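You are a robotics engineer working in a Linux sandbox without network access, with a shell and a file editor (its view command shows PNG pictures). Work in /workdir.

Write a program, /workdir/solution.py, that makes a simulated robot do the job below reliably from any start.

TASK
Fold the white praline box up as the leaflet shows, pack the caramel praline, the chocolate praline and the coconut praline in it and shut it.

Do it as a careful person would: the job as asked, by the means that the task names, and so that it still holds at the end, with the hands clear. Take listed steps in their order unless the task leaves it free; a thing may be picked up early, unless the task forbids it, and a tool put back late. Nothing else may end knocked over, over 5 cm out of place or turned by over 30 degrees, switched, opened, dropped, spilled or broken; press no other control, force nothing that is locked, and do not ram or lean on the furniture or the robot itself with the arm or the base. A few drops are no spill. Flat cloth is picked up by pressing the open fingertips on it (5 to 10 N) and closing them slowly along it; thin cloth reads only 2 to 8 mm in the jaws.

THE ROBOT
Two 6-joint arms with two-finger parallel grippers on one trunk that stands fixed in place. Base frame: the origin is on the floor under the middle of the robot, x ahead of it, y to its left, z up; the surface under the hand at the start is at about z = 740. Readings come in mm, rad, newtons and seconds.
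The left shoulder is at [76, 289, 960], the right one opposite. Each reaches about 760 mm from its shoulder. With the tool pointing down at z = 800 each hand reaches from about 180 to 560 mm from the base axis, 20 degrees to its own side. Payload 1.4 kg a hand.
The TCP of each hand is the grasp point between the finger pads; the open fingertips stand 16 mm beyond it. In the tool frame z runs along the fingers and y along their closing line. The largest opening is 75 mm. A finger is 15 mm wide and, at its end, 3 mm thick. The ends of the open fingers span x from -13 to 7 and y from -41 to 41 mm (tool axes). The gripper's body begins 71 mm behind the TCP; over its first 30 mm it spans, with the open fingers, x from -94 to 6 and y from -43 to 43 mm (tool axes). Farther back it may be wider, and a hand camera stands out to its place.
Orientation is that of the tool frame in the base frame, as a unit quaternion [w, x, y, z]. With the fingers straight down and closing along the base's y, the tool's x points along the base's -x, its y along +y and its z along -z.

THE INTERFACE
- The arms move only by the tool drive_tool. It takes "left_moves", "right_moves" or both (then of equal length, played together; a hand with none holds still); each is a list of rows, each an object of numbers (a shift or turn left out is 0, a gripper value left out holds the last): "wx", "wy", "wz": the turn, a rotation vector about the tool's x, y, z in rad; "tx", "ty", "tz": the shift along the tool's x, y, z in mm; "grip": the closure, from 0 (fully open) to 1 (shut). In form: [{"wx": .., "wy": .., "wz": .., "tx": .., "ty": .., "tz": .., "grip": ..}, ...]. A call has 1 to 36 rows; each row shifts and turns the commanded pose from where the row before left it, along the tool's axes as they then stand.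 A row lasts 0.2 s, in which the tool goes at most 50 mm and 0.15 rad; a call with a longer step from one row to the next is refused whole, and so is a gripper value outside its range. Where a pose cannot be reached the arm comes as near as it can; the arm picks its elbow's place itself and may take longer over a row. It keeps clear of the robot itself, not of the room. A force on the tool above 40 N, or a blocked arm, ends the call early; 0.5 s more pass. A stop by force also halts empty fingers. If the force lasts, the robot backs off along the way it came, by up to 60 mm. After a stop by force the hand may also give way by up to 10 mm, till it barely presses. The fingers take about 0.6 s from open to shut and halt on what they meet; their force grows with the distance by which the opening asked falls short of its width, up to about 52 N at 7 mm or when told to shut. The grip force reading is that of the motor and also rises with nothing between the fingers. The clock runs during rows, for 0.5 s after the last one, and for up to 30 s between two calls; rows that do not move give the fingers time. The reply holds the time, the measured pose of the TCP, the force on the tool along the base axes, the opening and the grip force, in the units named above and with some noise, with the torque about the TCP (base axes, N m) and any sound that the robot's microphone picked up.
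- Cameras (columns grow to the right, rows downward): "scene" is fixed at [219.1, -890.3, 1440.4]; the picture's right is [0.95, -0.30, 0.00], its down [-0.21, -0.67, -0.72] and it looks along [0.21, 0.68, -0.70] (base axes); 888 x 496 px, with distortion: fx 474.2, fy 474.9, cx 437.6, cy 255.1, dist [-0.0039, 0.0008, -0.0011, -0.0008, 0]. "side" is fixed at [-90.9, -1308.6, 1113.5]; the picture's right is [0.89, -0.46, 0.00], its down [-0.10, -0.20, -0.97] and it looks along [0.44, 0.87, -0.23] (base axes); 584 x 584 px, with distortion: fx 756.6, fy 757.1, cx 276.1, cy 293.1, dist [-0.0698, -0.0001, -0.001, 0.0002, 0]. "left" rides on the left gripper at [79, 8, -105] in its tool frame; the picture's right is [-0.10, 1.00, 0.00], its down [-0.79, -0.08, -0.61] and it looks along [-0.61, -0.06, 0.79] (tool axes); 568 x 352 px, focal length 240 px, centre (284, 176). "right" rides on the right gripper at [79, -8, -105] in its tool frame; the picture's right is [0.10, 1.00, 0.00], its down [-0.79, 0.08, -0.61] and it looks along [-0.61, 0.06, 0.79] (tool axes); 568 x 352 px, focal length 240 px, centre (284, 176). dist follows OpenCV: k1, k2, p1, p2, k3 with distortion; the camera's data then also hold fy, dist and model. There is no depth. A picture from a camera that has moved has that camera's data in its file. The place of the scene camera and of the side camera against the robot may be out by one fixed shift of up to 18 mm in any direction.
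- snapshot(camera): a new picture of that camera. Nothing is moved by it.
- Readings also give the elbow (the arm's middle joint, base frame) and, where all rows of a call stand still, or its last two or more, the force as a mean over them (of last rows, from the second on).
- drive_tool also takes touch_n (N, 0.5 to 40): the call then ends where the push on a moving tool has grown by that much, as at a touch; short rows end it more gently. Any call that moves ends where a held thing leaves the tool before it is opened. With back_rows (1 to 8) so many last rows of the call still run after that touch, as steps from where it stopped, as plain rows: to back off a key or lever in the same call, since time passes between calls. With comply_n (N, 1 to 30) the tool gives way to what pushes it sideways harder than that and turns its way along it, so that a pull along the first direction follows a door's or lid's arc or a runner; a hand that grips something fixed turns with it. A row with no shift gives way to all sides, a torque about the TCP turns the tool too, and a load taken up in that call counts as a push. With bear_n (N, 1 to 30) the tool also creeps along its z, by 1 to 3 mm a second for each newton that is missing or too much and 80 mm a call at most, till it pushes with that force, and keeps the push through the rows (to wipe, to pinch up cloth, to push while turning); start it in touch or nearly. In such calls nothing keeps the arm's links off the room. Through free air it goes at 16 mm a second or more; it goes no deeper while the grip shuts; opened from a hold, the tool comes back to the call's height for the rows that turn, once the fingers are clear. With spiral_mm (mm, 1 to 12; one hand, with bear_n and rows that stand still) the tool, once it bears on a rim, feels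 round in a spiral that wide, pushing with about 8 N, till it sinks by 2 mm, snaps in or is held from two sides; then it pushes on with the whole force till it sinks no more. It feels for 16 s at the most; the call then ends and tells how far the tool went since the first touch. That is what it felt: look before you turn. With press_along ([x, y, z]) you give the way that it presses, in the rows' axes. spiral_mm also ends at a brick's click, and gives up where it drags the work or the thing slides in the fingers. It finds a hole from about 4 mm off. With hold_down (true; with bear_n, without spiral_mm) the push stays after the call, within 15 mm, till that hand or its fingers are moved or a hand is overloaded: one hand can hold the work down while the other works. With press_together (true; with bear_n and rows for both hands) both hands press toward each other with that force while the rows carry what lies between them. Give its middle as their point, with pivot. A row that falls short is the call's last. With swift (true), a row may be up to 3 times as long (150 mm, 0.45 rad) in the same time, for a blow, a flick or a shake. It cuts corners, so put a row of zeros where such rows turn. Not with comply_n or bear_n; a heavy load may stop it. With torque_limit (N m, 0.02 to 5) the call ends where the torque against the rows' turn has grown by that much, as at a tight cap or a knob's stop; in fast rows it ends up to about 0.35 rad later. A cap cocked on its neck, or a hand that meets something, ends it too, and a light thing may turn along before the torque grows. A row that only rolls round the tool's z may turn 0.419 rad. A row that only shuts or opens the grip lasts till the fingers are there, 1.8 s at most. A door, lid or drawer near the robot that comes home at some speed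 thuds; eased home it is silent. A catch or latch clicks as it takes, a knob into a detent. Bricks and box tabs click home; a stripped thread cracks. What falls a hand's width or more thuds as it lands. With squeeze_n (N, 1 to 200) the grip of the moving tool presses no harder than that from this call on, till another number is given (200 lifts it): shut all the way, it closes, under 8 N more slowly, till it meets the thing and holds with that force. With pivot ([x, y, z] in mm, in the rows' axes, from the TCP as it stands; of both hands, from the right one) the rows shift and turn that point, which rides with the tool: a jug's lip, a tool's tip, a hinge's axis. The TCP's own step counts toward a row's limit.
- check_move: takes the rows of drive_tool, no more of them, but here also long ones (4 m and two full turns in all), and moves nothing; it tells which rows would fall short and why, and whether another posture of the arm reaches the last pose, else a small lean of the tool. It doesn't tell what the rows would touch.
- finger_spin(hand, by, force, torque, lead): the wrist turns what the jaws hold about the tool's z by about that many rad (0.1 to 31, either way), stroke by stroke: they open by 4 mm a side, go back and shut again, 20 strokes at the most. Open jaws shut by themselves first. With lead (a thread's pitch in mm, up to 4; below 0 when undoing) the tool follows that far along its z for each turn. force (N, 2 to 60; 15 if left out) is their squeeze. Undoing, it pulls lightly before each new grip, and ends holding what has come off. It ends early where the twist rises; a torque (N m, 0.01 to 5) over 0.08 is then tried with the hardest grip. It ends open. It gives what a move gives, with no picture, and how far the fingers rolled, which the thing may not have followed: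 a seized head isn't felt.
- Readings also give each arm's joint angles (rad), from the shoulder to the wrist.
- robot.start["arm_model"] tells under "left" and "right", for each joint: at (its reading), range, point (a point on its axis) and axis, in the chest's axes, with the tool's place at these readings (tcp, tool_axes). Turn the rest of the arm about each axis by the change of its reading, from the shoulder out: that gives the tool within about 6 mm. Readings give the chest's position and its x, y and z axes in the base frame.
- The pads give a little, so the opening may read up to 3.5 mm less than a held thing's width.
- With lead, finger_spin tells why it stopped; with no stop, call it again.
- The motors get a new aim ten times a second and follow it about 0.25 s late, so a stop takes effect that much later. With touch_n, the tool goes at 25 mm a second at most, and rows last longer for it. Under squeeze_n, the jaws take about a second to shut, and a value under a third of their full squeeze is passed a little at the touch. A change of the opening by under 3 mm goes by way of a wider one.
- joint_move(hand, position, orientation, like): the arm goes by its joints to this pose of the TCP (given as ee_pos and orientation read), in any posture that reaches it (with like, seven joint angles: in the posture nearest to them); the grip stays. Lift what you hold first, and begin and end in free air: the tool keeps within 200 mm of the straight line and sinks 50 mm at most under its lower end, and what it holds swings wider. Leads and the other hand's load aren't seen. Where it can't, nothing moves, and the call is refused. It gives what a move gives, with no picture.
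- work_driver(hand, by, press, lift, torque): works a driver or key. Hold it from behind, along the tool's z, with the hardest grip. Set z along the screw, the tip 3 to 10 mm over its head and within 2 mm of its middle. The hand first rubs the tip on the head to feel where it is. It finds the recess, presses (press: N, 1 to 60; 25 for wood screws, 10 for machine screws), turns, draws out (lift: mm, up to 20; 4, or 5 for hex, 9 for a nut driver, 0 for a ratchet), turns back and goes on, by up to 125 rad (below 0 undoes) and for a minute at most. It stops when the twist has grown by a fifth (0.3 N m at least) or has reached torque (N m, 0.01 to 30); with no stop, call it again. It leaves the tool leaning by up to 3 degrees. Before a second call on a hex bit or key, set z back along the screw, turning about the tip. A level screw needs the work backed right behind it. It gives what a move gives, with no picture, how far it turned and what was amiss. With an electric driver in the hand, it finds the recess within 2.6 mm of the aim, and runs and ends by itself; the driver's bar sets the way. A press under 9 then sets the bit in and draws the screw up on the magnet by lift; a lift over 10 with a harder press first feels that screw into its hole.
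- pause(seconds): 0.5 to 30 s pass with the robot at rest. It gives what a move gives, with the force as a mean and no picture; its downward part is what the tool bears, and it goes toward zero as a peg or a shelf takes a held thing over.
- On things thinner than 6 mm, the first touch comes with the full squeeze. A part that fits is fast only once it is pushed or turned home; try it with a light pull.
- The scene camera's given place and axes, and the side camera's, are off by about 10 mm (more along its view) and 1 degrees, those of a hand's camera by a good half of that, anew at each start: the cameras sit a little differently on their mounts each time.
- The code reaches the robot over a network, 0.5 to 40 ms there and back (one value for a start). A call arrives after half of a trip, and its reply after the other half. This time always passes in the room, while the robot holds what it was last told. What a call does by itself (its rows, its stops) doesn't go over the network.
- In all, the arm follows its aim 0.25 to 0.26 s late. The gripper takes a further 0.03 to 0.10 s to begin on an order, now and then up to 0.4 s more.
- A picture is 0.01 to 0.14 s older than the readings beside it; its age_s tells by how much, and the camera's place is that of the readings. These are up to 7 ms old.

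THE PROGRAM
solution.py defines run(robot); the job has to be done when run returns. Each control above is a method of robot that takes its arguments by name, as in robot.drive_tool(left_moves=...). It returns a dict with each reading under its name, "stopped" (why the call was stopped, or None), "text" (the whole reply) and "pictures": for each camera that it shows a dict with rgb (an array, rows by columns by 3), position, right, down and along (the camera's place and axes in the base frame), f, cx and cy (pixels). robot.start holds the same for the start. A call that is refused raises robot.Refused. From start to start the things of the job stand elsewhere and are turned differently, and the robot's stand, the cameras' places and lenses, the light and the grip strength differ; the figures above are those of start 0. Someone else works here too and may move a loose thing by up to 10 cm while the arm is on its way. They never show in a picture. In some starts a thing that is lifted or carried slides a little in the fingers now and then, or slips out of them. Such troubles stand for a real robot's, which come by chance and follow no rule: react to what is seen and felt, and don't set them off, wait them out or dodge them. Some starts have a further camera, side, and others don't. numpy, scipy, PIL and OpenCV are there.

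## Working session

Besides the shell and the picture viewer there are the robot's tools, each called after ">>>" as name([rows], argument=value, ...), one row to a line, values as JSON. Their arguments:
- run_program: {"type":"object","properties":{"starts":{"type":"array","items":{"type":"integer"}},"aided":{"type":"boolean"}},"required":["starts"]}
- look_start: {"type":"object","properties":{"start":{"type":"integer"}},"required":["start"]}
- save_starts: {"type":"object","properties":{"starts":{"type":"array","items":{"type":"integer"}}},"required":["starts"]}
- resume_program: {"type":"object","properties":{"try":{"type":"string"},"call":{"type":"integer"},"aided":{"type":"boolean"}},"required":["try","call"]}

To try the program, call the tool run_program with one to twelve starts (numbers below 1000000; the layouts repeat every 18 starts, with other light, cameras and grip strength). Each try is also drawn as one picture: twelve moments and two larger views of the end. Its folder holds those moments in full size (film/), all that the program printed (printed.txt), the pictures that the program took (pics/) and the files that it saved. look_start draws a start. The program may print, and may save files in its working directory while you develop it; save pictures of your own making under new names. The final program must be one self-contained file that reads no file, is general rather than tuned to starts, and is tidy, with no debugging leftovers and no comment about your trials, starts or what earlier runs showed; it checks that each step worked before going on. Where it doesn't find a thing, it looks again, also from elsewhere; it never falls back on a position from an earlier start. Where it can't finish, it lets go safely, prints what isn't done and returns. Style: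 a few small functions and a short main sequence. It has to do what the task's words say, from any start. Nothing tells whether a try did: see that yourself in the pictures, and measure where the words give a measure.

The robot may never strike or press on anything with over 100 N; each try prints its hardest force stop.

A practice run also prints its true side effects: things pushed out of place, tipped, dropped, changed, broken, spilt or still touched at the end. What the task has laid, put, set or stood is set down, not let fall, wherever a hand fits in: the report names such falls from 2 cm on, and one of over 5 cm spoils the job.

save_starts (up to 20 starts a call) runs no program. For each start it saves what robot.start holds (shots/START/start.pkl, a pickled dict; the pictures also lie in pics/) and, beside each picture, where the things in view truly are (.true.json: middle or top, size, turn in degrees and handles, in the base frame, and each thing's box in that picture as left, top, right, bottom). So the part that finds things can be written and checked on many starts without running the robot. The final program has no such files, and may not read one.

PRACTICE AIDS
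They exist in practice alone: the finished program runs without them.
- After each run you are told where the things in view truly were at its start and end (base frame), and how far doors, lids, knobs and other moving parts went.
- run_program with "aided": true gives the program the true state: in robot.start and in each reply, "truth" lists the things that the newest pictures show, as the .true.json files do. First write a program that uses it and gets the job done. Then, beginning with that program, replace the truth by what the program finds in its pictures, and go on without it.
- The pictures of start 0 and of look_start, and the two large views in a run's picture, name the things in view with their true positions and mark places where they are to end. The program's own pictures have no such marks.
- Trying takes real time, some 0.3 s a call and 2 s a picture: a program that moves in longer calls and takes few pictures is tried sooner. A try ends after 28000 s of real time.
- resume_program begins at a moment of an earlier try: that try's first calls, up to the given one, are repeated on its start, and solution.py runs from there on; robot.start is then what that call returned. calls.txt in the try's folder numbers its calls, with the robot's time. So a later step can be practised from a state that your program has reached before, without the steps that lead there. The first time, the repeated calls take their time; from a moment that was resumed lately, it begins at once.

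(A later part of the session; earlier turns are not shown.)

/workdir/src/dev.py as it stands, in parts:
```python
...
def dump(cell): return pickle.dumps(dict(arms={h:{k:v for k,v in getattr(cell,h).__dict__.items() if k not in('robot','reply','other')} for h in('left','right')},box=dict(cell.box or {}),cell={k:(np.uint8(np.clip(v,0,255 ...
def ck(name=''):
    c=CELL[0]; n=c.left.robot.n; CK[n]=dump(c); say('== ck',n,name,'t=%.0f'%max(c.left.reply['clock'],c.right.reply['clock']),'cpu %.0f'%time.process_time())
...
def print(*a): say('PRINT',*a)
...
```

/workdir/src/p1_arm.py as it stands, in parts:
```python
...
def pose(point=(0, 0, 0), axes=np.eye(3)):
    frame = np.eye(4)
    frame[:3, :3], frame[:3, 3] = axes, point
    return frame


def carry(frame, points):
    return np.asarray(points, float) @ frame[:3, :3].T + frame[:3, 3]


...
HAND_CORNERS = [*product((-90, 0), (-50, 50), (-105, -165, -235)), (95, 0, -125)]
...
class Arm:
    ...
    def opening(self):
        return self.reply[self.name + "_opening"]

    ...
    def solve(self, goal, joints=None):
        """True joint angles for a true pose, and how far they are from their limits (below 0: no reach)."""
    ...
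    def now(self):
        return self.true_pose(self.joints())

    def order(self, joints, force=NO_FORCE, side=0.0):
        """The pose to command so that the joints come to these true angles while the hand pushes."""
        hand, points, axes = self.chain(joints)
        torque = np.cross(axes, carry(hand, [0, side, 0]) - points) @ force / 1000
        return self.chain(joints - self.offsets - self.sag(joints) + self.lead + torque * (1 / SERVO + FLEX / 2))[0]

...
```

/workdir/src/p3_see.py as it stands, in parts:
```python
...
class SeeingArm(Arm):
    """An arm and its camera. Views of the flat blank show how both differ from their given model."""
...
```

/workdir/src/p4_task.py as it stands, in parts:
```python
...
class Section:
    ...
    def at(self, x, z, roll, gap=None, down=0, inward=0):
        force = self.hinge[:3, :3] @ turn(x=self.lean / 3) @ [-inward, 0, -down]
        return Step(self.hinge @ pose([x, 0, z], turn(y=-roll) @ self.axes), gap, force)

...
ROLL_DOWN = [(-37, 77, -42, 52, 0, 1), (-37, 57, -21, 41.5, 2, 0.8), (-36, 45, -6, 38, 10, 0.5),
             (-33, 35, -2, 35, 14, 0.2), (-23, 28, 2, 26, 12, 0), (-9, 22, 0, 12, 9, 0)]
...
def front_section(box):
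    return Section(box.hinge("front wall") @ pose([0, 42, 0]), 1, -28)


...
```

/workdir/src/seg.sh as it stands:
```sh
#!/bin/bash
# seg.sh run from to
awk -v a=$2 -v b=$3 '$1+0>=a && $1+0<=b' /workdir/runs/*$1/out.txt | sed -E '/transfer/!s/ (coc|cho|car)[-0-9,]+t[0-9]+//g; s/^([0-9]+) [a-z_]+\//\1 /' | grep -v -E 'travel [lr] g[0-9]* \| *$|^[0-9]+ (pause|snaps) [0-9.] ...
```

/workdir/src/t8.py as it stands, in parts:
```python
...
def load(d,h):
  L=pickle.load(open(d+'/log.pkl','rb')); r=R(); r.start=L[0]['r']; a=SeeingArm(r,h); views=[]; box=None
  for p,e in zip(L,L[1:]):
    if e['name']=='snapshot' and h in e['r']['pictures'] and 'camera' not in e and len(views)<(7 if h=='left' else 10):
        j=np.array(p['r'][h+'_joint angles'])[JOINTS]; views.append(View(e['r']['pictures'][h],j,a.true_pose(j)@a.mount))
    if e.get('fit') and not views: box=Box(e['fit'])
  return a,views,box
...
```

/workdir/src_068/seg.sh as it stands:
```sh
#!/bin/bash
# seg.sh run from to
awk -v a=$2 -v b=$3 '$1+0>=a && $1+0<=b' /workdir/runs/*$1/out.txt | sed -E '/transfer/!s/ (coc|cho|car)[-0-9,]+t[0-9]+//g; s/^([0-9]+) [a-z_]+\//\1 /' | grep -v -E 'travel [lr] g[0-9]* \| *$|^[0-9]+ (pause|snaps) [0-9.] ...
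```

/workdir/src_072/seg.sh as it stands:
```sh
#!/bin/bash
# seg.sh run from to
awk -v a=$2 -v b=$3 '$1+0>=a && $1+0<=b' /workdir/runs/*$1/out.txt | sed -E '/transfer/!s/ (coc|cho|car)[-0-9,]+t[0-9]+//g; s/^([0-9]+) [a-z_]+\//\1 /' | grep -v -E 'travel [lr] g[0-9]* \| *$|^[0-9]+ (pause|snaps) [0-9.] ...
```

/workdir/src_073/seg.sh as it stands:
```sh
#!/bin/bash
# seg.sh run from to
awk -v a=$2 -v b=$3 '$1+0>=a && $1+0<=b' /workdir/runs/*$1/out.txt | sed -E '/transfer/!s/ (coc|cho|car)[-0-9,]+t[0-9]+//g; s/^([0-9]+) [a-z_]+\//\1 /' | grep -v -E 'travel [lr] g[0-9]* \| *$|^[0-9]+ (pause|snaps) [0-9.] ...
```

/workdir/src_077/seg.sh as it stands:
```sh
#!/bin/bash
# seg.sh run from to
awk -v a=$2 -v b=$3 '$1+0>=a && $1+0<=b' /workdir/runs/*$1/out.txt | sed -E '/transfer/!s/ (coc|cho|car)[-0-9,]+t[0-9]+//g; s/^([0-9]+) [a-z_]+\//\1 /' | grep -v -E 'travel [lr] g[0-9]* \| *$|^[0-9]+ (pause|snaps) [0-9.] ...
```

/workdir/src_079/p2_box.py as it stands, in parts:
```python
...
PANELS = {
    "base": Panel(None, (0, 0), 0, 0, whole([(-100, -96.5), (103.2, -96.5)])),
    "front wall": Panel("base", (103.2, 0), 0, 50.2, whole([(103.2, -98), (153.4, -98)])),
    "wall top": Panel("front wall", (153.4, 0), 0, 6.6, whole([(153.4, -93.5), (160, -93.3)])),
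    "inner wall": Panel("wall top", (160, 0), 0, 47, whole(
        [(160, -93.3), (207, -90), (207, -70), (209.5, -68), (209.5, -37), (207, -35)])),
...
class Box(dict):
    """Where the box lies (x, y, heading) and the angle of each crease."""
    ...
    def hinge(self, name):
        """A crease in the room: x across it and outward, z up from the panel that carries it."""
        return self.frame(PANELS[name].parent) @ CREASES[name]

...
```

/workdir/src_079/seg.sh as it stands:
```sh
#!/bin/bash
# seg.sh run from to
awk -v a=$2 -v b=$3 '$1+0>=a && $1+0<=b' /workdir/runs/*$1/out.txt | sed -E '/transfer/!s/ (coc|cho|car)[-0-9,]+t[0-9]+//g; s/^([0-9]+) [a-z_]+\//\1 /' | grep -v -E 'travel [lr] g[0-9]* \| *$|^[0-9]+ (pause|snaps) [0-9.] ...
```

>>> run_program(starts=[13,14,15,16], aided=true)

```text
start 13: the program ran to its end; ended at 1218 s after 712 calls; force stops 4, the hardest at 40 N; side effects: none; picture: runs/081_start13/film.png
truly, at the start (base frame, mm): white praline box middle [404.0, -51.0, 741.0], turned 179.0 degrees; caramel praline middle [478.0, 294.0, 758.0], turned -86.0 degrees; white praline box inside top [404.0, -53.0, 743.0], turned 179.0 degrees; chocolate praline middle [398.0, 289.0, 758.0], turned -46.0 degrees; coconut praline middle [318.0, 283.0, 758.0], turned -6.0 degrees; white praline box right side middle [283.0, -50.0, 741.0], turned to 0.0 degrees (shut 90.0, open 0.0); praline board middle [398.0, 289.0, 745.0], turned 94.0 degrees; white praline box right front ear middle [284.0, 78.0, 741.0], turned to -0.0 degrees (shut 90.0, open 0.0); white praline box right back ear middle [281.0, -176.0, 741.0], turned to 0.0 degrees (shut 90.0, open 0.0); white praline box inner wall middle [406.0, 132.0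, 741.0], turned to 0.0 degrees (shut 90.0, open 0.0); white praline box front wall middle [405.0, 76.0, 741.0], turned to -0.0 degrees (shut 90.0, open 0.0); white praline box wall top middle [406.0, 104.0, 741.0], turned to -0.0 degrees (shut 90.0, open 0.0); white praline box back wall middle [403.0, -178.0, 741.0], turned to -0.0 degrees (shut 90.0, open 0.0); white praline box left side middle [526.0, -52.0, 741.0], turned to 0.0 degrees (shut 90.0, open 0.0); white praline box right lid wing middle [290.0, -301.0, 741.0], turned to 0.0 degrees (shut 90.0, open 0.0); white praline box left front ear middle [527.0, 75.0, 741.0], turned to -0.0 degrees (shut 90.0, open 0.0)
truly, at the end (base frame, mm): white praline box middle [388.0, -122.0, 741.0], turned -179.0 degrees; caramel praline middle [353.0, -159.0, 751.0], turned -143.0 degrees; white praline box inside top [388.0, -124.0, 743.0], turned -179.0 degrees; chocolate praline middle [420.0, -87.0, 751.0], turned -92.0 degrees; coconut praline middle [353.0, -84.0, 751.0], turned -24.0 degrees; praline board middle [398.0, 288.0, 745.0], turned 94.0 degrees; white praline box right back ear middle [320.0, -222.0, 767.0], turned to 89.4 degrees (shut 90.0, open 0.0); white praline box back wall middle [389.0, -225.0, 767.0], turned to 87.6 degrees (shut 90.0, open 0.0); white praline box left back ear middle [458.0, -220.0, 767.0], turned to 89.6 degrees (shut 90.0, open 0.0); white praline box lid middle [388.0, -129.0, 788.0], turned to 94.4 degrees (shut 90.0, open 0.0); white praline box right lid wing middle [296.0, -128.0, 768.0], turned to 91.7 degrees (shut 90.0, open 0.0); white praline box right side middle [291.0, -124.0, 767.0], turned to 89.8 degrees (shut 90.0, open 0.0); red napkin middle [651.0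, 410.0, 753.0], its own corners [[719.0, 394.0, 741.0], [726.0, 474.0, 751.0], [549.0, 389.0, 741.0], [658.0, 311.0, 742.0]], 35% lying open; white praline box wall top middle [386.0, -24.0, 792.0], turned to 77.5 degrees (shut 90.0, open 0.0); white praline box left lid wing middle [479.0, -126.0, 768.0], turned to 92.0 degrees (shut 90.0, open 0.0); white praline box right front ear middle [319.0, -25.0, 767.0], turned to 89.6 degrees (shut 90.0, open 0.0)
truly, parts that move: white praline box right side turns from 90 (shut) to 0 (open) degrees: 0 at the start, 0 to 137.1 on the way, 89.8 at the end; white praline box right front ear turns from 90 (shut) to 0 (open) degrees: -0 at the start, -3.8 to 149.6 on the way, 89.6 at the end; white praline box right back ear turns from 90 (shut) to 0 (open) degrees: 0 at the start, -4 to 150.1 on the way, 89.4 at the end; white praline box inner wall turns from 90 (shut) to 0 (open) degrees: 0 at the start, -0.1 to 134.5 on the way, 101.5 at the end; white praline box front wall turns from 90 (shut) to 0 (open) degrees: -0 at the start, -1.2 to 90.6 on the way, 89.6 at the end; white praline box wall top turns from 90 (shut) to 0 (open) degrees: -0 at the start, -0.9 to 81 on the way, 77.5 at the end; white praline box back wall turns from 90 (shut) to 0 (open) degrees: -0 at the start, -3.6 to 90.5 on the way, 87.6 at the end; white praline box left side turns from 90 (shut) to 0 (open) degrees: 0 at the start, 0 to 138.4 on the way, 89.6 at the end

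start 14: the program ran to its end; ended at 1220 s after 729 calls; force stops 2, the hardest at 40 N; side effects: none; picture: runs/081_start14/film.png
truly, at the start (base frame, mm): white praline box middle [473.0, -218.0, 741.0], turned 176.0 degrees; caramel praline middle [485.0, 287.0, 758.0], turned -2.0 degrees; white praline box inside top [473.0, -220.0, 743.0], turned 176.0 degrees; chocolate praline middle [482.0, 208.0, 758.0], turned 38.0 degrees; coconut praline middle [480.0, 128.0, 758.0], turned 78.0 degrees; white praline box right side middle [352.0, -210.0, 741.0], turned to 0.0 degrees (shut 90.0, open 0.0); white praline box right front ear middle [360.0, -83.0, 741.0], turned to -0.0 degrees (shut 90.0, open 0.0); white praline box front wall middle [481.0, -91.0, 741.0], turned to -0.0 degrees (shut 90.0, open 0.0); white praline box right back ear middle [344.0, -336.0, 741.0], turned to 0.0 degrees (shut 90.0, open 0.0); white praline box wall top middle [483.0, -63.0, 741.0], turned to -0.0 degrees (shut 90.0, open 0.0); white praline box inner wall middle [485.0, -35.0, 741.0], turned to 0.0 degrees (shut 90.0, open 0.0); white praline box back wall middle [465.0, -345.0, 741.0], turned to -0.0 degrees (shut 90.0, open 0.0); white praline box left side middle [595.0, -226.0, 741.0], turned to 0.0 degrees (shut 90.0, open 0.0); white praline box left front ear middle [603.0, -98.0, 741.0], turned to -0.0 degrees (shut 90.0, open 0.0); white praline box right lid wing middle [346.0, -462.0, 741.0], turned to 0.0 degrees (shut 90.0, open 0.0); white praline box left back ear middle [587.0, -352.0, 741.0], turned to 0.0 degrees (shut 90.0, open 0.0)
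truly, at the end (base frame, mm): white praline box middle [414.0, -122.0, 741.0], turned -178.0 degrees; caramel praline middle [381.0, -162.0, 751.0], turned -101.0 degrees; white praline box inside top [414.0, -123.0, 743.0], turned -178.0 degrees; chocolate praline middle [447.0, -86.0, 751.0], turned 35.0 degrees; coconut praline middle [375.0, -83.0, 751.0], turned 65.0 degrees; praline board middle [482.0, 208.0, 745.0], turned 178.0 degrees; white praline box right back ear middle [349.0, -223.0, 766.0], turned to 89.5 degrees (shut 90.0, open 0.0); white praline box back wall middle [418.0, -224.0, 767.0], turned to 87.6 degrees (shut 90.0, open 0.0); white praline box left back ear middle [486.0, -217.0, 767.0], turned to 89.5 degrees (shut 90.0, open 0.0); white praline box lid middle [414.0, -129.0, 788.0], turned to 94.4 degrees (shut 90.0, open 0.0); white praline box right lid wing middle [322.0, -130.0, 768.0], turned to 91.0 degrees (shut 90.0, open 0.0); white praline box right side middle [317.0, -125.0, 767.0], turned to 90.1 degrees (shut 90.0, open 0.0); white praline box wall top middle [410.0, -23.0, 792.0], turned to 78.3 degrees (shut 90.0, open 0.0); white praline box right front ear middle [343.0, -26.0, 766.0], turned to 89.6 degrees (shut 90.0, open 0.0); white praline box front wall middle [410.0, -20.0, 767.0], turned to 89.6 degrees (shut 90.0, open 0.0); white praline box left lid wing middle [506.0, -122.0, 768.0], turned to 88.0 degrees (shut 90.0, open 0.0)
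truly, parts that move: white praline box right side turns from 90 (shut) to 0 (open) degrees: 0 at the start, 0 to 138.3 on the way, 90.1 at the end; white praline box right front ear turns from 90 (shut) to 0 (open) degrees: -0 at the start, -5.5 to 149.6 on the way, 89.6 at the end; white praline box front wall turns from 90 (shut) to 0 (open) degrees: -0 at the start, -0.5 to 91.3 on the way, 89.6 at the end; white praline box right back ear turns from 90 (shut) to 0 (open) degrees: 0 at the start, -5.7 to 149.9 on the way, 89.5 at the end; white praline box wall top turns from 90 (shut) to 0 (open) degrees: -0 at the start, -1.1 to 82.5 on the way, 78.3 at the end; white praline box inner wall turns from 90 (shut) to 0 (open) degrees: 0 at the start, 0 to 133.9 on the way, 100.7 at the end; white praline box back wall turns from 90 (shut) to 0 (open) degrees: -0 at the start, -2.5 to 90.5 on the way, 87.6 at the end; white praline box left side turns from 90 (shut) to 0 (open) degrees: 0 at the start, 0 to 138 on the way, 89.6 at the end

start 15: the program ran to its end; ended at 1812 s after 898 calls; force stops 1, the hardest at 40 N; side effects: none; picture: runs/081_start15/film.png
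truly, at the start (base frame, mm): white praline box middle [421.0, -200.0, 741.0], turned 170.0 degrees; caramel praline middle [366.0, 266.0, 758.0], turned -31.0 degrees; white praline box inside top [421.0, -202.0, 743.0], turned 170.0 degrees; chocolate praline middle [325.0, 197.0, 758.0], turned 9.0 degrees; coconut praline middle [283.0, 129.0, 758.0], turned 49.0 degrees; praline board middle [325.0, 197.0, 745.0], turned 149.0 degrees; white praline box right front ear middle [324.0, -53.0, 741.0], turned to -0.0 degrees (shut 90.0, open 0.0); white praline box right side middle [302.0, -179.0, 741.0], turned to 0.0 degrees (shut 90.0, open 0.0); white praline box inner wall middle [454.0, -20.0, 741.0], turned to 0.0 degrees (shut 90.0, open 0.0); white praline box wall top middle [449.0, -47.0, 741.0], turned to -0.0 degrees (shut 90.0, open 0.0); white praline box front wall middle [444.0, -75.0, 741.0], turned to -0.0 degrees (shut 90.0, open 0.0); white praline box right back ear middle [280.0, -303.0, 741.0], turned to 0.0 degrees (shut 90.0, open 0.0); white praline box back wall middle [399.0, -325.0, 741.0], turned to -0.0 degrees (shut 90.0, open 0.0); red napkin middle [601.0, 310.0, 753.0], its own corners [[669.0, 294.0, 741.0], [676.0, 374.0, 751.0], [500.0, 289.0, 741.0], [608.0, 211.0, 742.0]], 35% lying open; white praline box left front ear middle [564.0, -96.0, 741.0], turned to -0.0 degrees (shut 90.0, open 0.0); white praline box left side middle [541.0, -222.0, 741.0], turned to 0.0 degrees (shut 90.0, open 0.0)
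truly, at the end (base frame, mm): white praline box middle [401.0, -130.0, 741.0], turned 179.0 degrees; caramel praline middle [362.0, -162.0, 751.0], turned -83.0 degrees; white praline box inside top [401.0, -132.0, 743.0], turned 179.0 degrees; chocolate praline middle [436.0, -100.0, 751.0], turned -62.0 degrees; coconut praline middle [365.0, -92.0, 751.0], turned -11.0 degrees; praline board middle [325.0, 197.0, 745.0], turned 149.0 degrees; white praline box right back ear middle [331.0, -228.0, 767.0], turned to 89.4 degrees (shut 90.0, open 0.0); white praline box back wall middle [400.0, -233.0, 767.0], turned to 87.6 degrees (shut 90.0, open 0.0); white praline box left back ear middle [468.0, -229.0, 767.0], turned to 89.5 degrees (shut 90.0, open 0.0); red napkin middle [601.0, 310.0, 753.0], its own corners [[669.0, 294.0, 741.0], [676.0, 374.0, 751.0], [500.0, 289.0, 741.0], [608.0, 211.0, 742.0]], 35% lying open; white praline box lid middle [401.0, -137.0, 788.0], turned to 94.4 degrees (shut 90.0, open 0.0); white praline box right lid wing middle [308.0, -133.0, 768.0], turned to 88.1 degrees (shut 90.0, open 0.0); white praline box right side middle [304.0, -129.0, 767.0], turned to 89.6 degrees (shut 90.0, open 0.0); white praline box left lid wing middle [493.0, -136.0, 768.0], turned to 88.9 degrees (shut 90.0, open 0.0); white praline box left side middle [498.0, -131.0, 767.0], turned to 89.6 degrees (shut 90.0, open 0.0); white praline box wall top middle [402.0, -32.0, 792.0], turned to 77.7 degrees (shut 90.0, open 0.0)
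truly, parts that move: white praline box right front ear turns from 90 (shut) to 0 (open) degrees: -0 at the start, -1 to 150.3 on the way, 89.6 at the end; white praline box right side turns from 90 (shut) to 0 (open) degrees: 0 at the start, 0 to 134.5 on the way, 89.6 at the end; white praline box inner wall turns from 90 (shut) to 0 (open) degrees: 0 at the start, 0 to 133.5 on the way, 101.4 at the end; white praline box wall top turns from 90 (shut) to 0 (open) degrees: -0 at the start, -4.4 to 81.9 on the way, 77.7 at the end; white praline box front wall turns from 90 (shut) to 0 (open) degrees: -0 at the start, -2.1 to 92.3 on the way, 89.6 at the end; white praline box right back ear turns from 90 (shut) to 0 (open) degrees: 0 at the start, -0.4 to 150.6 on the way, 89.4 at the end; white praline box back wall turns from 90 (shut) to 0 (open) degrees: -0 at the start, -3.5 to 90.5 on the way, 87.6 at the end; white praline box left front ear turns from 90 (shut) to 0 (open) degrees: -0 at the start, -5 to 148.7 on the way, 89.6 at the end

start 16: the program ran to its end; ended at 1315 s after 745 calls; force stops 0; side effects: none; picture: runs/081_start16/film.png
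truly, at the start (base frame, mm): white praline box middle [393.0, -98.0, 741.0], turned 150.0 degrees; caramel praline middle [308.0, 348.0, 758.0], turned -9.0 degrees; white praline box inside top [392.0, -100.0, 743.0], turned 150.0 degrees; chocolate praline middle [296.0, 269.0, 758.0], turned 31.0 degrees; coconut praline middle [283.0, 190.0, 758.0], turned 71.0 degrees; praline board middle [296.0, 269.0, 745.0], turned 171.0 degrees; white praline box right side middle [288.0, -37.0, 741.0], turned to 0.0 degrees (shut 90.0, open 0.0); white praline box right front ear middle [353.0, 73.0, 741.0], turned to -0.0 degrees (shut 90.0, open 0.0); white praline box right back ear middle [224.0, -146.0, 741.0], turned to 0.0 degrees (shut 90.0, open 0.0); white praline box back wall middle [329.0, -208.0, 741.0], turned to -0.0 degrees (shut 90.0, open 0.0); white praline box inner wall middle [486.0, 59.0, 741.0], turned to 0.0 degrees (shut 90.0, open 0.0); white praline box wall top middle [472.0, 35.0, 741.0], turned to -0.0 degrees (shut 90.0, open 0.0); white praline box front wall middle [457.0, 11.0, 741.0], turned to -0.0 degrees (shut 90.0, open 0.0); white praline box right lid wing middle [169.0, -259.0, 741.0], turned to 0.0 degrees (shut 90.0, open 0.0); white praline box lid middle [267.0, -312.0, 741.0], turned to -0.0 degrees (shut 90.0, open 0.0); white praline box left side middle [498.0, -160.0, 741.0], turned to 0.0 degrees (shut 90.0, open 0.0)
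truly, at the end (base frame, mm): white praline box middle [382.0, -138.0, 741.0], turned -177.0 degrees; caramel praline middle [353.0, -180.0, 751.0], turned -108.0 degrees; white praline box inside top [382.0, -140.0, 743.0], turned -177.0 degrees; chocolate praline middle [413.0, -98.0, 751.0], turned -54.0 degrees; coconut praline middle [346.0, -100.0, 751.0], turned 57.0 degrees; praline board middle [296.0, 269.0, 745.0], turned 171.0 degrees; white praline box right back ear middle [318.0, -240.0, 767.0], turned to 89.4 degrees (shut 90.0, open 0.0); white praline box back wall middle [387.0, -241.0, 767.0], turned to 87.6 degrees (shut 90.0, open 0.0); white praline box left back ear middle [455.0, -234.0, 767.0], turned to 89.4 degrees (shut 90.0, open 0.0); white praline box lid middle [383.0, -146.0, 788.0], turned to 94.4 degrees (shut 90.0, open 0.0); white praline box right lid wing middle [291.0, -147.0, 768.0], turned to 90.1 degrees (shut 90.0, open 0.0); red napkin middle [601.0, 410.0, 753.0], its own corners [[669.0, 394.0, 741.0], [676.0, 474.0, 751.0], [499.0, 389.0, 741.0], [608.0, 311.0, 742.0]], 35% lying open; white praline box right side middle [286.0, -143.0, 767.0], turned to 89.7 degrees (shut 90.0, open 0.0); blue dish cloth middle [581.0, -672.0, 759.0], its own corners [[471.0, -718.0, 746.0], [565.0, -635.0, 741.0], [704.0, -600.0, 741.0], [579.0, -726.0, 741.0]], 34% lying open; white praline box left lid wing middle [474.0, -139.0, 768.0], turned to 91.2 degrees (shut 90.0, open 0.0); white praline box left side middle [479.0, -134.0, 767.0], turned to 89.6 degrees (shut 90.0, open 0.0)
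truly, parts that move: white praline box right side turns from 90 (shut) to 0 (open) degrees: 0 at the start, 0 to 134.1 on the way, 89.7 at the end; white praline box right front ear turns from 90 (shut) to 0 (open) degrees: -0 at the start, -1.3 to 149.1 on the way, 89.6 at the end; white praline box right back ear turns from 90 (shut) to 0 (open) degrees: 0 at the start, 0 to 149.8 on the way, 89.4 at the end; white praline box back wall turns from 90 (shut) to 0 (open) degrees: -0 at the start, -3 to 90.5 on the way, 87.6 at the end; white praline box inner wall turns from 90 (shut) to 0 (open) degrees: 0 at the start, -0.1 to 134.4 on the way, 102.8 at the end; white praline box wall top turns from 90 (shut) to 0 (open) degrees: -0 at the start, -2.9 to 80.3 on the way, 76.3 at the end; white praline box front wall turns from 90 (shut) to 0 (open) degrees: -0 at the start, -1.6 to 93.5 on the way, 89.6 at the end; white praline box right lid wing turns from 90 (shut) to 0 (open) degrees: 0 at the start, 0 to 153.3 on the way, 90.1 at the end
```

```bash
cd /workdir/src && ./o.py 4 | cut -c1-2300
```

```text
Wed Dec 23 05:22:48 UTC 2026
081_start13 [31 stage 0 t=24] 34:NS0 <the right arm: row 10: 40 N > 43:NS0 55:NS22 <the right arm: row 16: 40 N > 64:NS23 76:NS36 >395,-200 79:NS36 91:NS47 [114 calibrated t=158] 117:FS0 129:FS24 141:FS39 B48 154:FS82 sh0.71 [154 far side t=242] >400,-200 157:NS46 160:NS46 B45 173:NS80 [173 stage 1 t=274] >400,-200 176 188 191:FF-1 212:FF88 215:FB-1 236:FB89 239:NF-1 260:NF88 263:NB-1 284:NB89 [284 stage 2 t=456] 287:IW3 299:IW13 311:IW29 B48 324:IW77 >400,-160 [324 inner wall creased t=531] 327 339 346:FW4(0) 358:FW14 [372 rolled t=616] 392:FW87 [392 stage 3 t=644] >400,-130 395 407 410:FG0 <the right arm: row 11: 40 N > 419:FG0 <the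 right arm: row 11: 40 N > 428:FG0 440:FG22 452:FG39 B48 465:FG81 476:FG96 [476 far wing t=798] >400,-130 479:NW0 491:NW22 503:NW39 B45 516:NW77 527:NW82 sh0.73 538:NW82 549:NW91 [549 near wing t=953] >400,-130 552:TF2 564:TF19 576:TF36 B7 589:TF54 [589 stage 4 t=1024] 594 Pah Pa Pa 615 Pho Ph Ph 636 Po Po Paoh [654 stage 5 t=1107] 658:BW1 LID0 666:TF53 [675 lid lifted t=1145] 682:BW23 LID1 [696 tucked t=1186] 709:BW86 LID96 [709 stage 6 t=1209] [712 end t=1218]
081_start14 [31 stage 0 t=24] 34:NS0 <the right arm: row 11: 40 N > 43:NS0 55:NS7 67:NS29 >395,-200 70:NS29 82:NS44 [105 calibrated t=146] 108:FS0 120:FS22 133:FS37 sh0.76 B48 146:FS80 [146 far side t=229] >400,-200 149:NS44 B48 162:NS81 [162 stage 1 t=255] >400,-200 165:FF-1 186:FF86 189:FB-1 210:FB87 213:NF-0 234:NF88 237 249 252:NB-1 273:NB89 [273 stage 2 t=432] 276:IW2 288:IW15 300:IW29 B48 313:IW76 >400,-160 [313 inner wall creased t=512] 316 328 335:FW3 347:FW17 [381 rolled t=619] 401:FW87 [401 stage 3 t=646] >400,-130 404 416 419:FG0 431:FG8 443:FG29 B48 456:FG78 467:FG93 [467 far wing t=771] >400,-130 470 482:sh0.79 485:NW0 497:NW16 509:NW35 B48 522:NW79 533:NW83 <the right arm: row 21: 40 N > 544:NW83 555:NW84 566:NW91 [566 near wing t=957] >400,-130 569:TF1 581:TF22 593:TF41 B7 606:TF54 [606 stage 4 t=1030] 611:sh0.63 Paoh Pa Pa 632:sh0.61 Poh Paho Poh 653:sh0.73 Poh Po Paoh [671 stage 5 t=1110] 675:BW1 LID0 683:TF52 [692 lid lifted t=1148] 699:BW23 LID0 [713 tucked t=1188] 726:BW87 LID95 [726 stage 6 t=1211] [729 end t=1220]
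081_start15 [31 stage 0 t=24] 34:FS0 46:FS0 58:FS23 70:FS40 >395,-200 73:FS41 85:FS48 [108 calibrated t=159] 111:FS48 B48 124:FS80 [124 far side t=185] >400,-200 127:NS0 139:NS0 151:NS0 163:NS0 166 178 181:NS0 193:NS0(4) 205:NS26 B48 218:NS78 [218 stage 1 t=371] >400,-200 221 233 236:FF-1 257:FF87 260:FB-1 281:FB89 284:NF-0 305:NF89 308:NB-0 329:NB89 [329 stage 2 t=553] 332:IW2 344:IW9 356:IW24 B48 369:IW77 >400,-160 [369 inner wall creased t=631] 372 384 391:FW4(0) 403:FW15 <the left arm: row 6: 40 N > 436:FW54 sh0.69 <the double wall is not between the fingers> 476:FW55 sh0.69 <the double wall is not between the fingers> 516:FW64(53) sh0.70 <PRINT BADLOOK False -1,8,0> [544 rolled t=1166] 581:FW87 [581 stage 3 t=1221] >400,-130 584 596:sh0.79 599:FG0 611:FG4 623:FG25 B48 636:FG80 647:FG90 [647 far wing t=1348] >400,-130 650:NW2 662:NW2 674:NW8 686:NW28 B48 699:NW80 710:NW86 721:NW85 732:NW89 [732 near wing t=1533] >400,-130 735:TF3 747:TF21 759:TF36 B7 772:TF54 [772 stage 4 t=1610] 777 Pa Pah Pa 798:sh0.65 Pa Paoh Ph Ph 822:sh0.62 Paoh Po Paoh [840 stage 5 t=1699] 844:BW1 LID0 852:TF52 [861 lid lifted t=1739] 868:BW23 LID0 [882 tucked t=1779] 895:BW88 LID95 [895 stage 6 t=1803] [898 end t=1812]
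081_start16 [31 stage 0 t=25] 34:NS0 46:NS22 58:NS41 >395,-200 61:NS41 73:NS50 [96 calibrated t=138] 99:FS0 111:FS11 123:FS26(31) sh0.70 135:FS44 B48 148:FS80 [148 far side t=255] >400,-200 151 163 166:NS49 B42 179:NS78 [179 stage 1 t=299] >400,-200 182:FF-1 203:FF88 206:FB-1 227:FB87 230:NF-0 251:NF88 254:NB0 275:NB89 [275 stage 2 t=461] 278:IW5(0) 290:IW7 302:IW20 314:IW38 B48 327:IW77 >400,-160 [327 inner wall creased t=561] 330 342 349:FW4(0) 361:FW15 <the left arm: out of reach> 386:FW49 sh0.72 <the left arm: out of reach> 413:FW51 sh0.73 [444 rolled t=783] 462:FW87 [462 stage 3 t=808] >400,-130 465:sh0.77 477:sh0.79 480:FG0 492:FG14 504:FG32 B48 517:FG81 528:FG95 [528 far wing t=935] >400,-130 531:NW0 543:NW20 555:NW32 B39 568:NW74 579:NW90 [579 near wing t=1044] >400,-130 582:TF1 594:TF18 606:TF32 B7 619:TF53 [619 stage 4 t=1116] 624 P Paoh Pa Pa 648 Poh Pho Pha 669 Pao Pao Paoh [687 stage 5 t=1204] 691:BW1 LID0 699:TF53 [708 lid lifted t=1242] 715:BW24 LID0 [729 tucked t=1282] 742:BW88 LID95 [742 stage 6 t=1306] [745 end t=1314]
```

```bash
cd /workdir/src && export OMP_NUM_THREADS=1; python3 - <<'E'
import pickle,glob
for d in sorted(glob.glob('/workdir/runs/08[01]*')):
    L=pickle.load(open(d+'/log.pkl','rb')); o=[]; last=None; t=0; on=False
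    for e in L:
        t=e['r'].get('clock',t); w=e['true'].get('wall top',0)
        on|=w>76
        if on and (last is None or abs(w-last)>0.9): o.append('%d:%s:%.1f'%(t,e['tag'][-6:] if last and abs(w-last)>1.3 else '',w)); last=w
    print(d[-7:],*o,'end %d %.1f'%(t,w))
E
./seg.sh 081_start15 404 430 | cut -c1-105;  ./seg.sh 081_start15 437 446 | cut -c1-105; ./seg.sh 081_start16 364 381 | cut -c1-250
```

```text
start12 end 1520 30.3
_start3 639::82.4 646:let_go:80.7 1143::79.6 end 1187 79.5
_start4 668::82.2 675:let_go:80.8 end 1238 80.0
_start8 595::81.6 597::82.6 602::81.4 603:let_go:79.4 1084::78.4 end 1128 78.3
start13 628::78.3 630:ss_hom:80.5 637:let_go:78.7 1191::77.5 end 1217 77.5
start14 632::81.6 633::82.5 637::81.5 639:let_go:79.8 1174::78.6 end 1219 78.3
start15 1206::81.2 1213:let_go:78.9 1781::78.0 end 1812 77.7
start16 794::80.3 801:let_go:78.2 1268:ng_lid:76.7 end 1314 76.3
404 travel l g74 | 413,-160
405 approach l e 1,2,-3 F 0,0,4 g74 | 
406 raise_fro l e 0,-1,-1 F 2,1,1 g74 | 
407 raise_fro l e 5,-1,-3 F 7,3,2 g74 | FS79 FW79
408 raise_fro l e 4,0,-3 F 8,2,2 g75 | NF87 FW80
409 raise_fro l e 1,-1,-2 F 5,0,1 g75 | NF88 FF88 FW84
410 raise_fro l e -1,0,-1 F 7,4,1 g75 | NF89 FF89 FW88
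411 roll_down l e -4,2,4 F 8,4,3 g42 | NS77 NF94 FF95 FW91 WT2 IW81
412 roll_down l e -4,1,2 F 5,3,10 g39 | NS80 FS80 NF93 FF93 IW100
413 roll_down l e -2,-2,-7 F 0,0,11 g38 | NS83 FS83 NF90 FF90 FW90 WT13 IW114
414 roll_down l e -9,-5,2 F 0,0,2 g35 | 414,-162 NS84 FS84 WT14 IW116 stopped in row 4 (left hand): the h
415 press_aga r e 3,3,1 F -3,3,21 g30 | WT11 IW118
416 roll_down l e -11,-8,-2 F -2,-1,1 g31 | 416,-165 h89 NS85 FS85 WT18 IW121 stopped in row 10 (left han
417 press_aga r e 3,3,0 F -4,3,21 g30 | NS86 FS86 WT15 IW124
418 roll_down l e -12,-7,-11 F 0,0,0 g27 | 418,-167 FS87 WT24 IW127 stopped in row 11 (left hand): the he
419 press_aga r e 5,1,4 F -1,0,1 g30 | NS87 IW126 stopped in row 1 (left hand): the held thing left the t
420 press_aga r e 4,2,1 F -4,0,19 g29 | 418,-168 WT27
421 roll_down l e -9,-4,-16 F 1,1,6 g26 | WT28 IW127
422 roll_down l e -18,-9,-10 F 0,0,1 g24 | 420,-169 WT36 IW124 stopped in row 9 (left hand): the held thi
423 press_aga r e 5,3,0 F -2,1,20 g29 | 419,-169
424 roll_down l e -19,-8,-11 F 0,1,0 g20 | 421,-172 WT39 stopped in row 6 (right hand): the force on the 
425 let_go l e 3,2,-1 F 3,1,0 g62 | 420,-175 NS78 FS80 NF88 FF87 FW56 WT17 IW77
426 withdraw l e 4,2,-4 F -7,-5,-3 g62 | 420,-176 FW51
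427 lift_off r e 6,1,3 F -2,0,8 g29 | 
428 withdraw r e 4,1,-2 F -1,-1,-3 g30 | 
438 approach l e 2,0,-3 F 1,3,4 g75 | 
439 raise_fro l e 0,-1,0 F 3,3,3 g75 | 
440 raise_fro l e -5,-3,9 F 8,5,2 g75 | FS79 NF102 FF102 FB86 FW92 WT16 IW71
441 roll_down l e -4,-4,7 F 10,7,6 g42 | NF97 FF96 FW91
442 roll_down l e -3,-4,6 F 6,3,12 g38 | NS79 NF94 FF92 WT15 IW81
443 roll_down l e -1,-5,11 F 3,5,19 g38 | NS80 FS80 NF90 FF89 FW88 WT17 IW86
444 pause 5 | WT18
445 pause 5 | 420,-175 NF89 WT19
364 raise_fro l e 0,-1,-1 F 3,1,4 g75 | 
365 raise_fro l e 2,-1,-2 F 7,3,2 g75 | NF89 FF89 FW88
366 raise_fro l e 1,-1,-2 F 10,5,4 g75 | NF92 FF90 FW90 IW76
367 roll_down l e 0,-1,2 F 10,4,2 g42 | FS79 NF93 FF93 FW91 WT2 IW83
368 roll_down l e 1,0,-4 F 6,4,10 g38 | NS81 FS81 NF90 FF90 FW90 WT4 IW106
369 roll_down l e 0,-2,-4 F 4,2,8 g38 | NS83 FS83 NF91 FF91 WT11 IW112
370 roll_down l e -7,-6,3 F 2,0,3 g33 | 382,-168 NS84 FS84 NF90 FF90 WT8 IW122 stopped in row 13 (left hand): the held thing left the tool; the commanded pose is now the measured one
371 press_aga r e 5,4,5 F -1,-1,0 g30 | IW120 stopped in row 1 (left hand): the held thing left the tool; the commanded pose is now the measured one
372 press_aga r e 5,7,5 F 0,-2,-1 g30 | WT7 IW121 stopped in row 1 (left hand): the held thing left the tool; the commanded pose is now the measured one
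373 press_aga r e 3,7,4 F -4,4,24 g30 | 383,-170 WT8 IW123
374 roll_down l e -8,-4,-5 F -5,-3,9 g33 | NS85 FS85 WT10 IW124 left hand out of reach, approached as far as the arm can: row 2 (row 2: the arm would meet the robot's body; short by 7.0 mm and 0.017 rad)
375 let_go l e 6,3,-5 F -9,-5,-4 g62 | NS77 FS80 NF87 FF88 FW64 WT1 IW78
376 withdraw l e 7,-1,2 F 4,2,-3 g62 | FW51
377 lift_off r e 4,6,4 F -1,5,7 g30 | 
378 withdraw r e 1,-3,4 F 0,0,-3 g30 | 
381 approach r e 2,1,-2 F -1,-1,3 g30 | 
```

```bash
cd /workdir/src && export OMP_NUM_THREADS=1; cat > t11.py <<'E'
from t8 import *
for d in sorted(glob.glob('/workdir/runs/07[789]*')+glob.glob('/workdir/runs/08*')):
    L=pickle.load(open(d+'/log.pkl','rb')); C=pickle.load(open(d+'/ck.pkl','rb')); S=pickle.loads(C[max(C)]); a=SeeingArm.__new__(SeeingArm); a.__dict__.update(S['arms']['left']); a.lead=np.zeros(6)
    i=[k for k,e in enumerate(L) if 'roll_down' in e['tag']]
    if not i: continue
    box=Box([e['fit'] for e in L[:i[0]] if e.get('fit')][-1]); sec=front_section(box); o=[]
    for *p,share in ROLL_DOWN[1:]:
        s=sec.at(*p,share*4); q,m=a.solve(s.pose@pose([0,s.gap/2,0])); c=a.order(q,s.force,-s.gap/2); o.append('%d,%d/%.2f'%(*carry(c,[95,0,-125])[[0,2]],m))
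    hit=[l.split()[0] for l in open(d+'/out.txt') if "robot's body" in l]
    print(d[-7:],round(box['x']),round(box['y']),round(box['heading']),*o,hit)
E
python3 t11.py; ./seg.sh 081_start16 392 403 | cut -c1-250 | grep body
```

```text
_start0 400 -188 91 213,867/1.04 205,834/1.02 201,813/0.94 205,812/0.87 206,815/0.96 []
_start4 405 -130 90 218,856/1.01 208,834/1.17 203,818/1.10 206,817/1.04 209,817/1.13 ['369', '382']
_start6 404 -186 90 217,855/1.16 209,829/1.01 205,811/0.93 208,811/0.86 210,813/0.95 []
_start1 401 -129 89 208,854/0.99 198,833/1.15 193,817/1.09 197,816/1.03 200,816/1.11 []
_start2 398 -130 90 201,861/0.97 191,834/1.14 187,816/1.14 190,814/1.07 192,815/1.14 []
_start5 400 -165 89 236,860/1.13 227,829/1.08 222,809/1.01 226,808/0.94 229,810/1.03 []
_start7 404 -130 90 214,859/0.98 204,833/1.18 198,816/1.13 202,814/1.07 204,815/1.16 []
start10 390 -179 90 215,860/1.11 207,829/1.11 203,809/1.03 206,808/0.96 208,810/1.05 []
start11 414 -135 89 215,866/0.99 206,833/1.08 201,813/1.08 204,811/1.09 207,813/1.10 []
_start4 402 -131 90 214,856/1.00 204,834/1.17 199,818/1.10 202,817/1.03 205,817/1.12 ['649', '671', '693', '715', '737', '759']
_start9 404 -154 90 225,857/1.11 215,831/1.14 211,812/1.07 214,812/1.00 217,813/1.09 []
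start12 392 -162 93 213,872/0.87 207,831/0.88 203,807/0.88 207,805/0.88 209,809/0.90 []
_start3 409 -159 90 205,857/1.09 196,831/1.10 192,813/1.03 195,813/0.96 197,814/1.05 []
_start4 409 -159 89 224,857/1.14 214,832/1.10 209,814/1.03 213,813/0.96 216,814/1.05 []
_start8 400 -163 90 218,862/1.09 209,831/1.10 204,811/1.03 208,810/0.96 210,812/1.05 []
start13 402 -162 90 215,855/1.12 206,830/1.11 201,812/1.03 205,811/0.96 207,812/1.06 []
start14 400 -158 90 225,858/1.11 216,832/1.12 211,814/1.05 215,813/0.98 218,814/1.07 []
start15 407 -159 89 223,860/1.14 214,831/1.13 209,812/1.06 213,811/0.99 215,813/1.08 []
start16 400 -165 90 184,867/1.02 177,834/1.03 173,813/1.03 176,811/1.01 178,814/1.04 ['374', '401']
401 roll_down l e -5,-2,-4 F -2,-1,7 g35 | WT9 IW124 left hand out of reach, approached as far as the arm can: row 2 (row 2: the arm would meet the robot's body; short by 11.0 mm and 0.035 rad)
```

```bash
cd /workdir/src && export OMP_NUM_THREADS=1; cat > t12.py <<'E'
from t8 import *
for d in sys.argv[1:]:
    L=pickle.load(open('/workdir/runs/'+d+'/log.pkl','rb')); M={}
    for e in L:
        if 'cmd' in e and e['name']=='drive_tool':
            c=carry(e['cmd'],HAND_CORNERS); c=c[(c[:,2]>795)&(c[:,2]<940)]
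            if len(c): k=e['h'][0]+e['tag']; M[k]=min(M.get(k,(999,)),tuple(int(x) for x in c[c[:,0].argmin()]))
    print(d,*[f'{k}:{v}' for k,v in sorted(M.items(),key=lambda kv:kv[1]) if v[0]<205])
E
python3 t12.py 081_start16 078_start2 081_start15;  ./seg.sh 081_start15 128 136 | cut -c1-105; ./seg.sh 081_start15 141 147 | cut -c1-105;./seg.sh 081_start15 183 189 | cut -c1-105; grep CAL /workdir/runs/081_start15/out.txt
```

```text
081_start16 lfold_ears/held_down:(156, 60, 924) lheld_down/lift_off:(161, 53, 936) lfold_fron/roll_down:(173, -68, 809) llift_fron/take_flap:(176, 1, 814) ltake_flap/shut:(176, 1, 814) rtake_flap/approach:(177, -205, 934) ltake_flap/approach:(181, -5, 871) lpack/transfer:(181, 220, 869) ltransfer/shut:(181, 220, 869) lraise_fro/approach:(183, 35, 859) lroll_down/shut:(184, -71, 817) lfold_fron/raise_fro:(185, -72, 884) lfold_fron/lift_fron:(185, -65, 853) rfold_flap/take_flap:(187, -206, 890) lrecoverin/let_go:(189, -99, 837) lheld_down/approach:(189, 19, 897) lfold_fron/press_hom:(192, -89, 840) lpress_hom/shut:(192, -89, 840) lpress_hom/let_go:(192, -89, 840) rfold_ears/twist_ear:(193, -306, 853) llet_go/withdraw:(193, -98, 916) rtwist_ear/withdraw:(195, -309, 915) rtake_flap/shut:(196, -207, 902) llift_off/withdraw:(200, 81, 888)
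078_start2 rtake_flap/approach:(163, -206, 918) rrecoverin/let_go:(171, -209, 890) rfold_flap/take_flap:(172, -208, 885) lfold_ears/held_down:(172, 59, 921) lheld_down/lift_off:(178, 51, 934) lfold_fron/roll_down:(186, -25, 813) rlet_go/withdraw:(189, -209, 927) rtake_flap/shut:(190, -210, 915) lpress_aga/press_aga:(190, -30, 812) llift_fron/take_flap:(190, 43, 814) ltake_flap/shut:(190, 43, 814) lroll_down/shut:(193, -24, 819) rprise/prise:(196, -210, 887) rprise/shut:(198, -218, 828) rfold_ears/twist_ear:(198, -108, 851) ltake_flap/approach:(200, 38, 866) lraise_fro/approach:(200, 74, 852) rtwist_ear/withdraw:(201, -305, 910) lfold_fron/press_hom:(202, -40, 838) lpress_hom/shut:(202, -40, 838) lpress_hom/let_go:(202, -40, 838) lfold_fron/lift_fron:(202, -23, 857) lfold_fron/raise_fro:(203, -32, 875) lheld_down/approach:(203, 21, 894)
081_start15 rtake_flap/approach:(165, -206, 922) rfold_flap/take_flap:(172, -297, 888) rprise/prise:(188, -347, 899) rtake_flap/shut:(188, -208, 912) rprise/approach:(194, -253, 912) lfold_ears/held_down:(195, 67, 921) rprise/shut:(196, -346, 899) lpack/transfer:(200, 187, 874) ltransfer/shut:(200, 187, 874) lheld_down/lift_off:(202, 60, 934)
129 approach r e 3,5,-1 F -1,-1,4 g64 | 
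130 prise r e -4,1,0 F -1,1,20 g49 | 395,-201 h91 NS0 NF1
131 prise r e -4,1,-1 F -3,7,23 g48 | 
132 shut r e -4,1,-1 F -1,6,22 g47/11 | 
133 prise r e -2,-11,-17 F 0,1,9 g0/23 | 388,-200
135 prise r e -1,1,-1 F 1,-5,-1 g64 | 
141 approach r e 1,6,-1 F -2,1,3 g64 | 
142 prise r e -3,2,0 F -3,-1,21 g48 | 385,-201
143 prise r e -4,2,-1 F -5,9,25 g47 | 
144 shut r e -3,2,0 F -3,6,23 g46/15 | 
145 prise r e -2,-12,-17 F 0,0,10 g0/0 | 380,-200
147 prise r e -2,1,-1 F -1,0,0 g64 | 
183 approach r e 2,4,0 F -1,2,5 g64 | 
184 prise r e -4,2,0 F 0,-1,18 g48 | 409,-203
185 prise r e -4,1,-1 F -3,6,21 g48 | NS1
186 shut r e -4,1,-1 F -1,8,22 g48/14 | 
187 prise r e -3,-4,-12 F 0,1,13 g17/0 | 403,-202 NS4
188 pause 3 | 399,-203
189 prise r e -1,1,-2 F 1,-6,-1 g63 | 400,-203
CAL right True [0.1, -1.2, -1.4, 0.3, 0.1, 0.0, 0.0, -0.8, 0.2, 0.8, -0.5, -1.1, -0.0, 0.0, -1.4, -0.0, -0.3, 0.0] [0.97, 1.0, 0.99, 1.0, 0.97, 0.98, 0.98, 0.99, 0.99, 1.0]
CAL left True [-1.5, -1.6, 8.9, -0.5, 0.0, 0.0, 0.3, -0.7, -0.7, 1.8, -0.1, 0.6, 2.7, 0.4, -6.6, 0.7, -0.8, -0.0] [0.97, 1.0, 0.98, 0.96, 0.89, 0.99, 1.0]
```

```bash
cd /workdir/src && export OMP_NUM_THREADS=1; cat > t13.py <<'E'
from t8 import *
rows=[]
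for d in sorted(glob.glob('/workdir/runs/07[789]*')+glob.glob('/workdir/runs/08*')):
    L=pickle.load(open(d+'/log.pkl','rb')); C=pickle.load(open(d+'/ck.pkl','rb')); S=pickle.loads(C[max(C)]); a=SeeingArm.__new__(SeeingArm); a.__dict__.update(S['arms']['right'])
    F=[k for k,e in enumerate(L) if e.get('fit')]
    for k,e in enumerate(L):
        if e['tag']=='prise/shut':
            p=L[max(i for i in F if i<k)]; nx=[i for i in F if i>k]
            if not nx or not p['names']: continue
            n=p['names'][0]; before=p['true'].get(n,0); after=L[nx[0]]['true'].get(n,0)
            if before>1.5: continue
            H=Box(p['fit']).hinge(n); o=[]
            for x in L[k-2:k+1]:
                a.reply=x['r']; o.append(-H[:3,1]@x['r']['right_moment'])
            T=inv(H)@a.now(); roll=np.degrees(np.arctan2(T[0,2],-T[2,2]))
            rows.append((d[-11:],n,*o,roll,a.opening()-PANELS[n].width,T[0,3],T[2,3],bool(L[k+1]['r']['stopped']),after))
pickle.dump(rows,open('/tmp/rows.pkl','wb'))
A=np.array([r[2:] for r in rows],float); ok=A[:,-1]>1.8; print(len(A),ok.mean(),'stops',A[:,-2].mean())
for j,nm in enumerate(('m0','m1','m2','roll','gap','x','z')):
    o=np.argsort(A[:,j]); print(nm,*['%.2f:%.2f/%.0f'%(A[c,j].mean(),ok[c].mean(),A[c,-1].mean()) for c in np.array_split(o,6)])
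for n in set(r[1] for r in rows): m=np.array([r[1]==n for r in rows]); print(n,m.sum(),ok[m].mean().round(2),A[m].mean(0).round(2))
E
python3 t13.py
```

```text
120 0.9166666666666666 stops 0.03333333333333333
m0 -0.24:0.95/12 -0.03:1.00/16 0.08:1.00/14 0.17:0.95/15 0.27:0.85/14 0.49:0.75/10
m1 -0.73:0.95/16 -0.61:0.85/13 -0.55:0.90/12 -0.49:0.95/15 -0.39:1.00/13 -0.21:0.85/13
m2 -0.75:1.00/18 -0.61:0.95/13 -0.53:0.90/13 -0.47:0.85/13 -0.39:0.90/11 -0.25:0.90/13
roll -4.09:1.00/12 -3.42:0.95/15 -3.14:0.95/16 -2.81:1.00/13 -2.47:0.95/14 -1.84:0.65/11
gap -5.22:0.60/7 -1.81:0.90/16 -1.28:1.00/16 -1.02:1.00/15 -0.73:1.00/14 0.05:1.00/13
x 15.84:1.00/15 18.17:1.00/14 20.04:0.85/12 21.61:1.00/16 23.32:0.90/13 26.04:0.75/13
z -5.71:0.90/13 -3.22:1.00/15 -2.08:1.00/15 -1.35:0.75/11 -0.67:0.90/13 0.37:0.95/14
far wing 17 1.0 [ 0.16 -0.4  -0.41 -3.6  -1.02 15.94 -3.52  0.   13.59]
tuck flap 16 1.0 [ 0.11 -0.47 -0.51 -2.83 -1.24 17.56 -1.48  0.12 16.27]
far side 22 0.91 [ 0.24 -0.45 -0.39 -2.94 -3.55 22.27 -3.75  0.05 14.92]
inner wall 21 0.95 [ 0.08 -0.49 -0.52 -2.82 -1.03 21.43 -2.73  0.   11.04]
near wing 19 0.89 [-0.04 -0.5  -0.53 -3.39 -0.93 19.47 -0.44  0.05 11.86]
near side 25 0.8 [ 0.17 -0.63 -0.62 -2.42 -1.83 25.55 -0.85  0.   14.19]
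```

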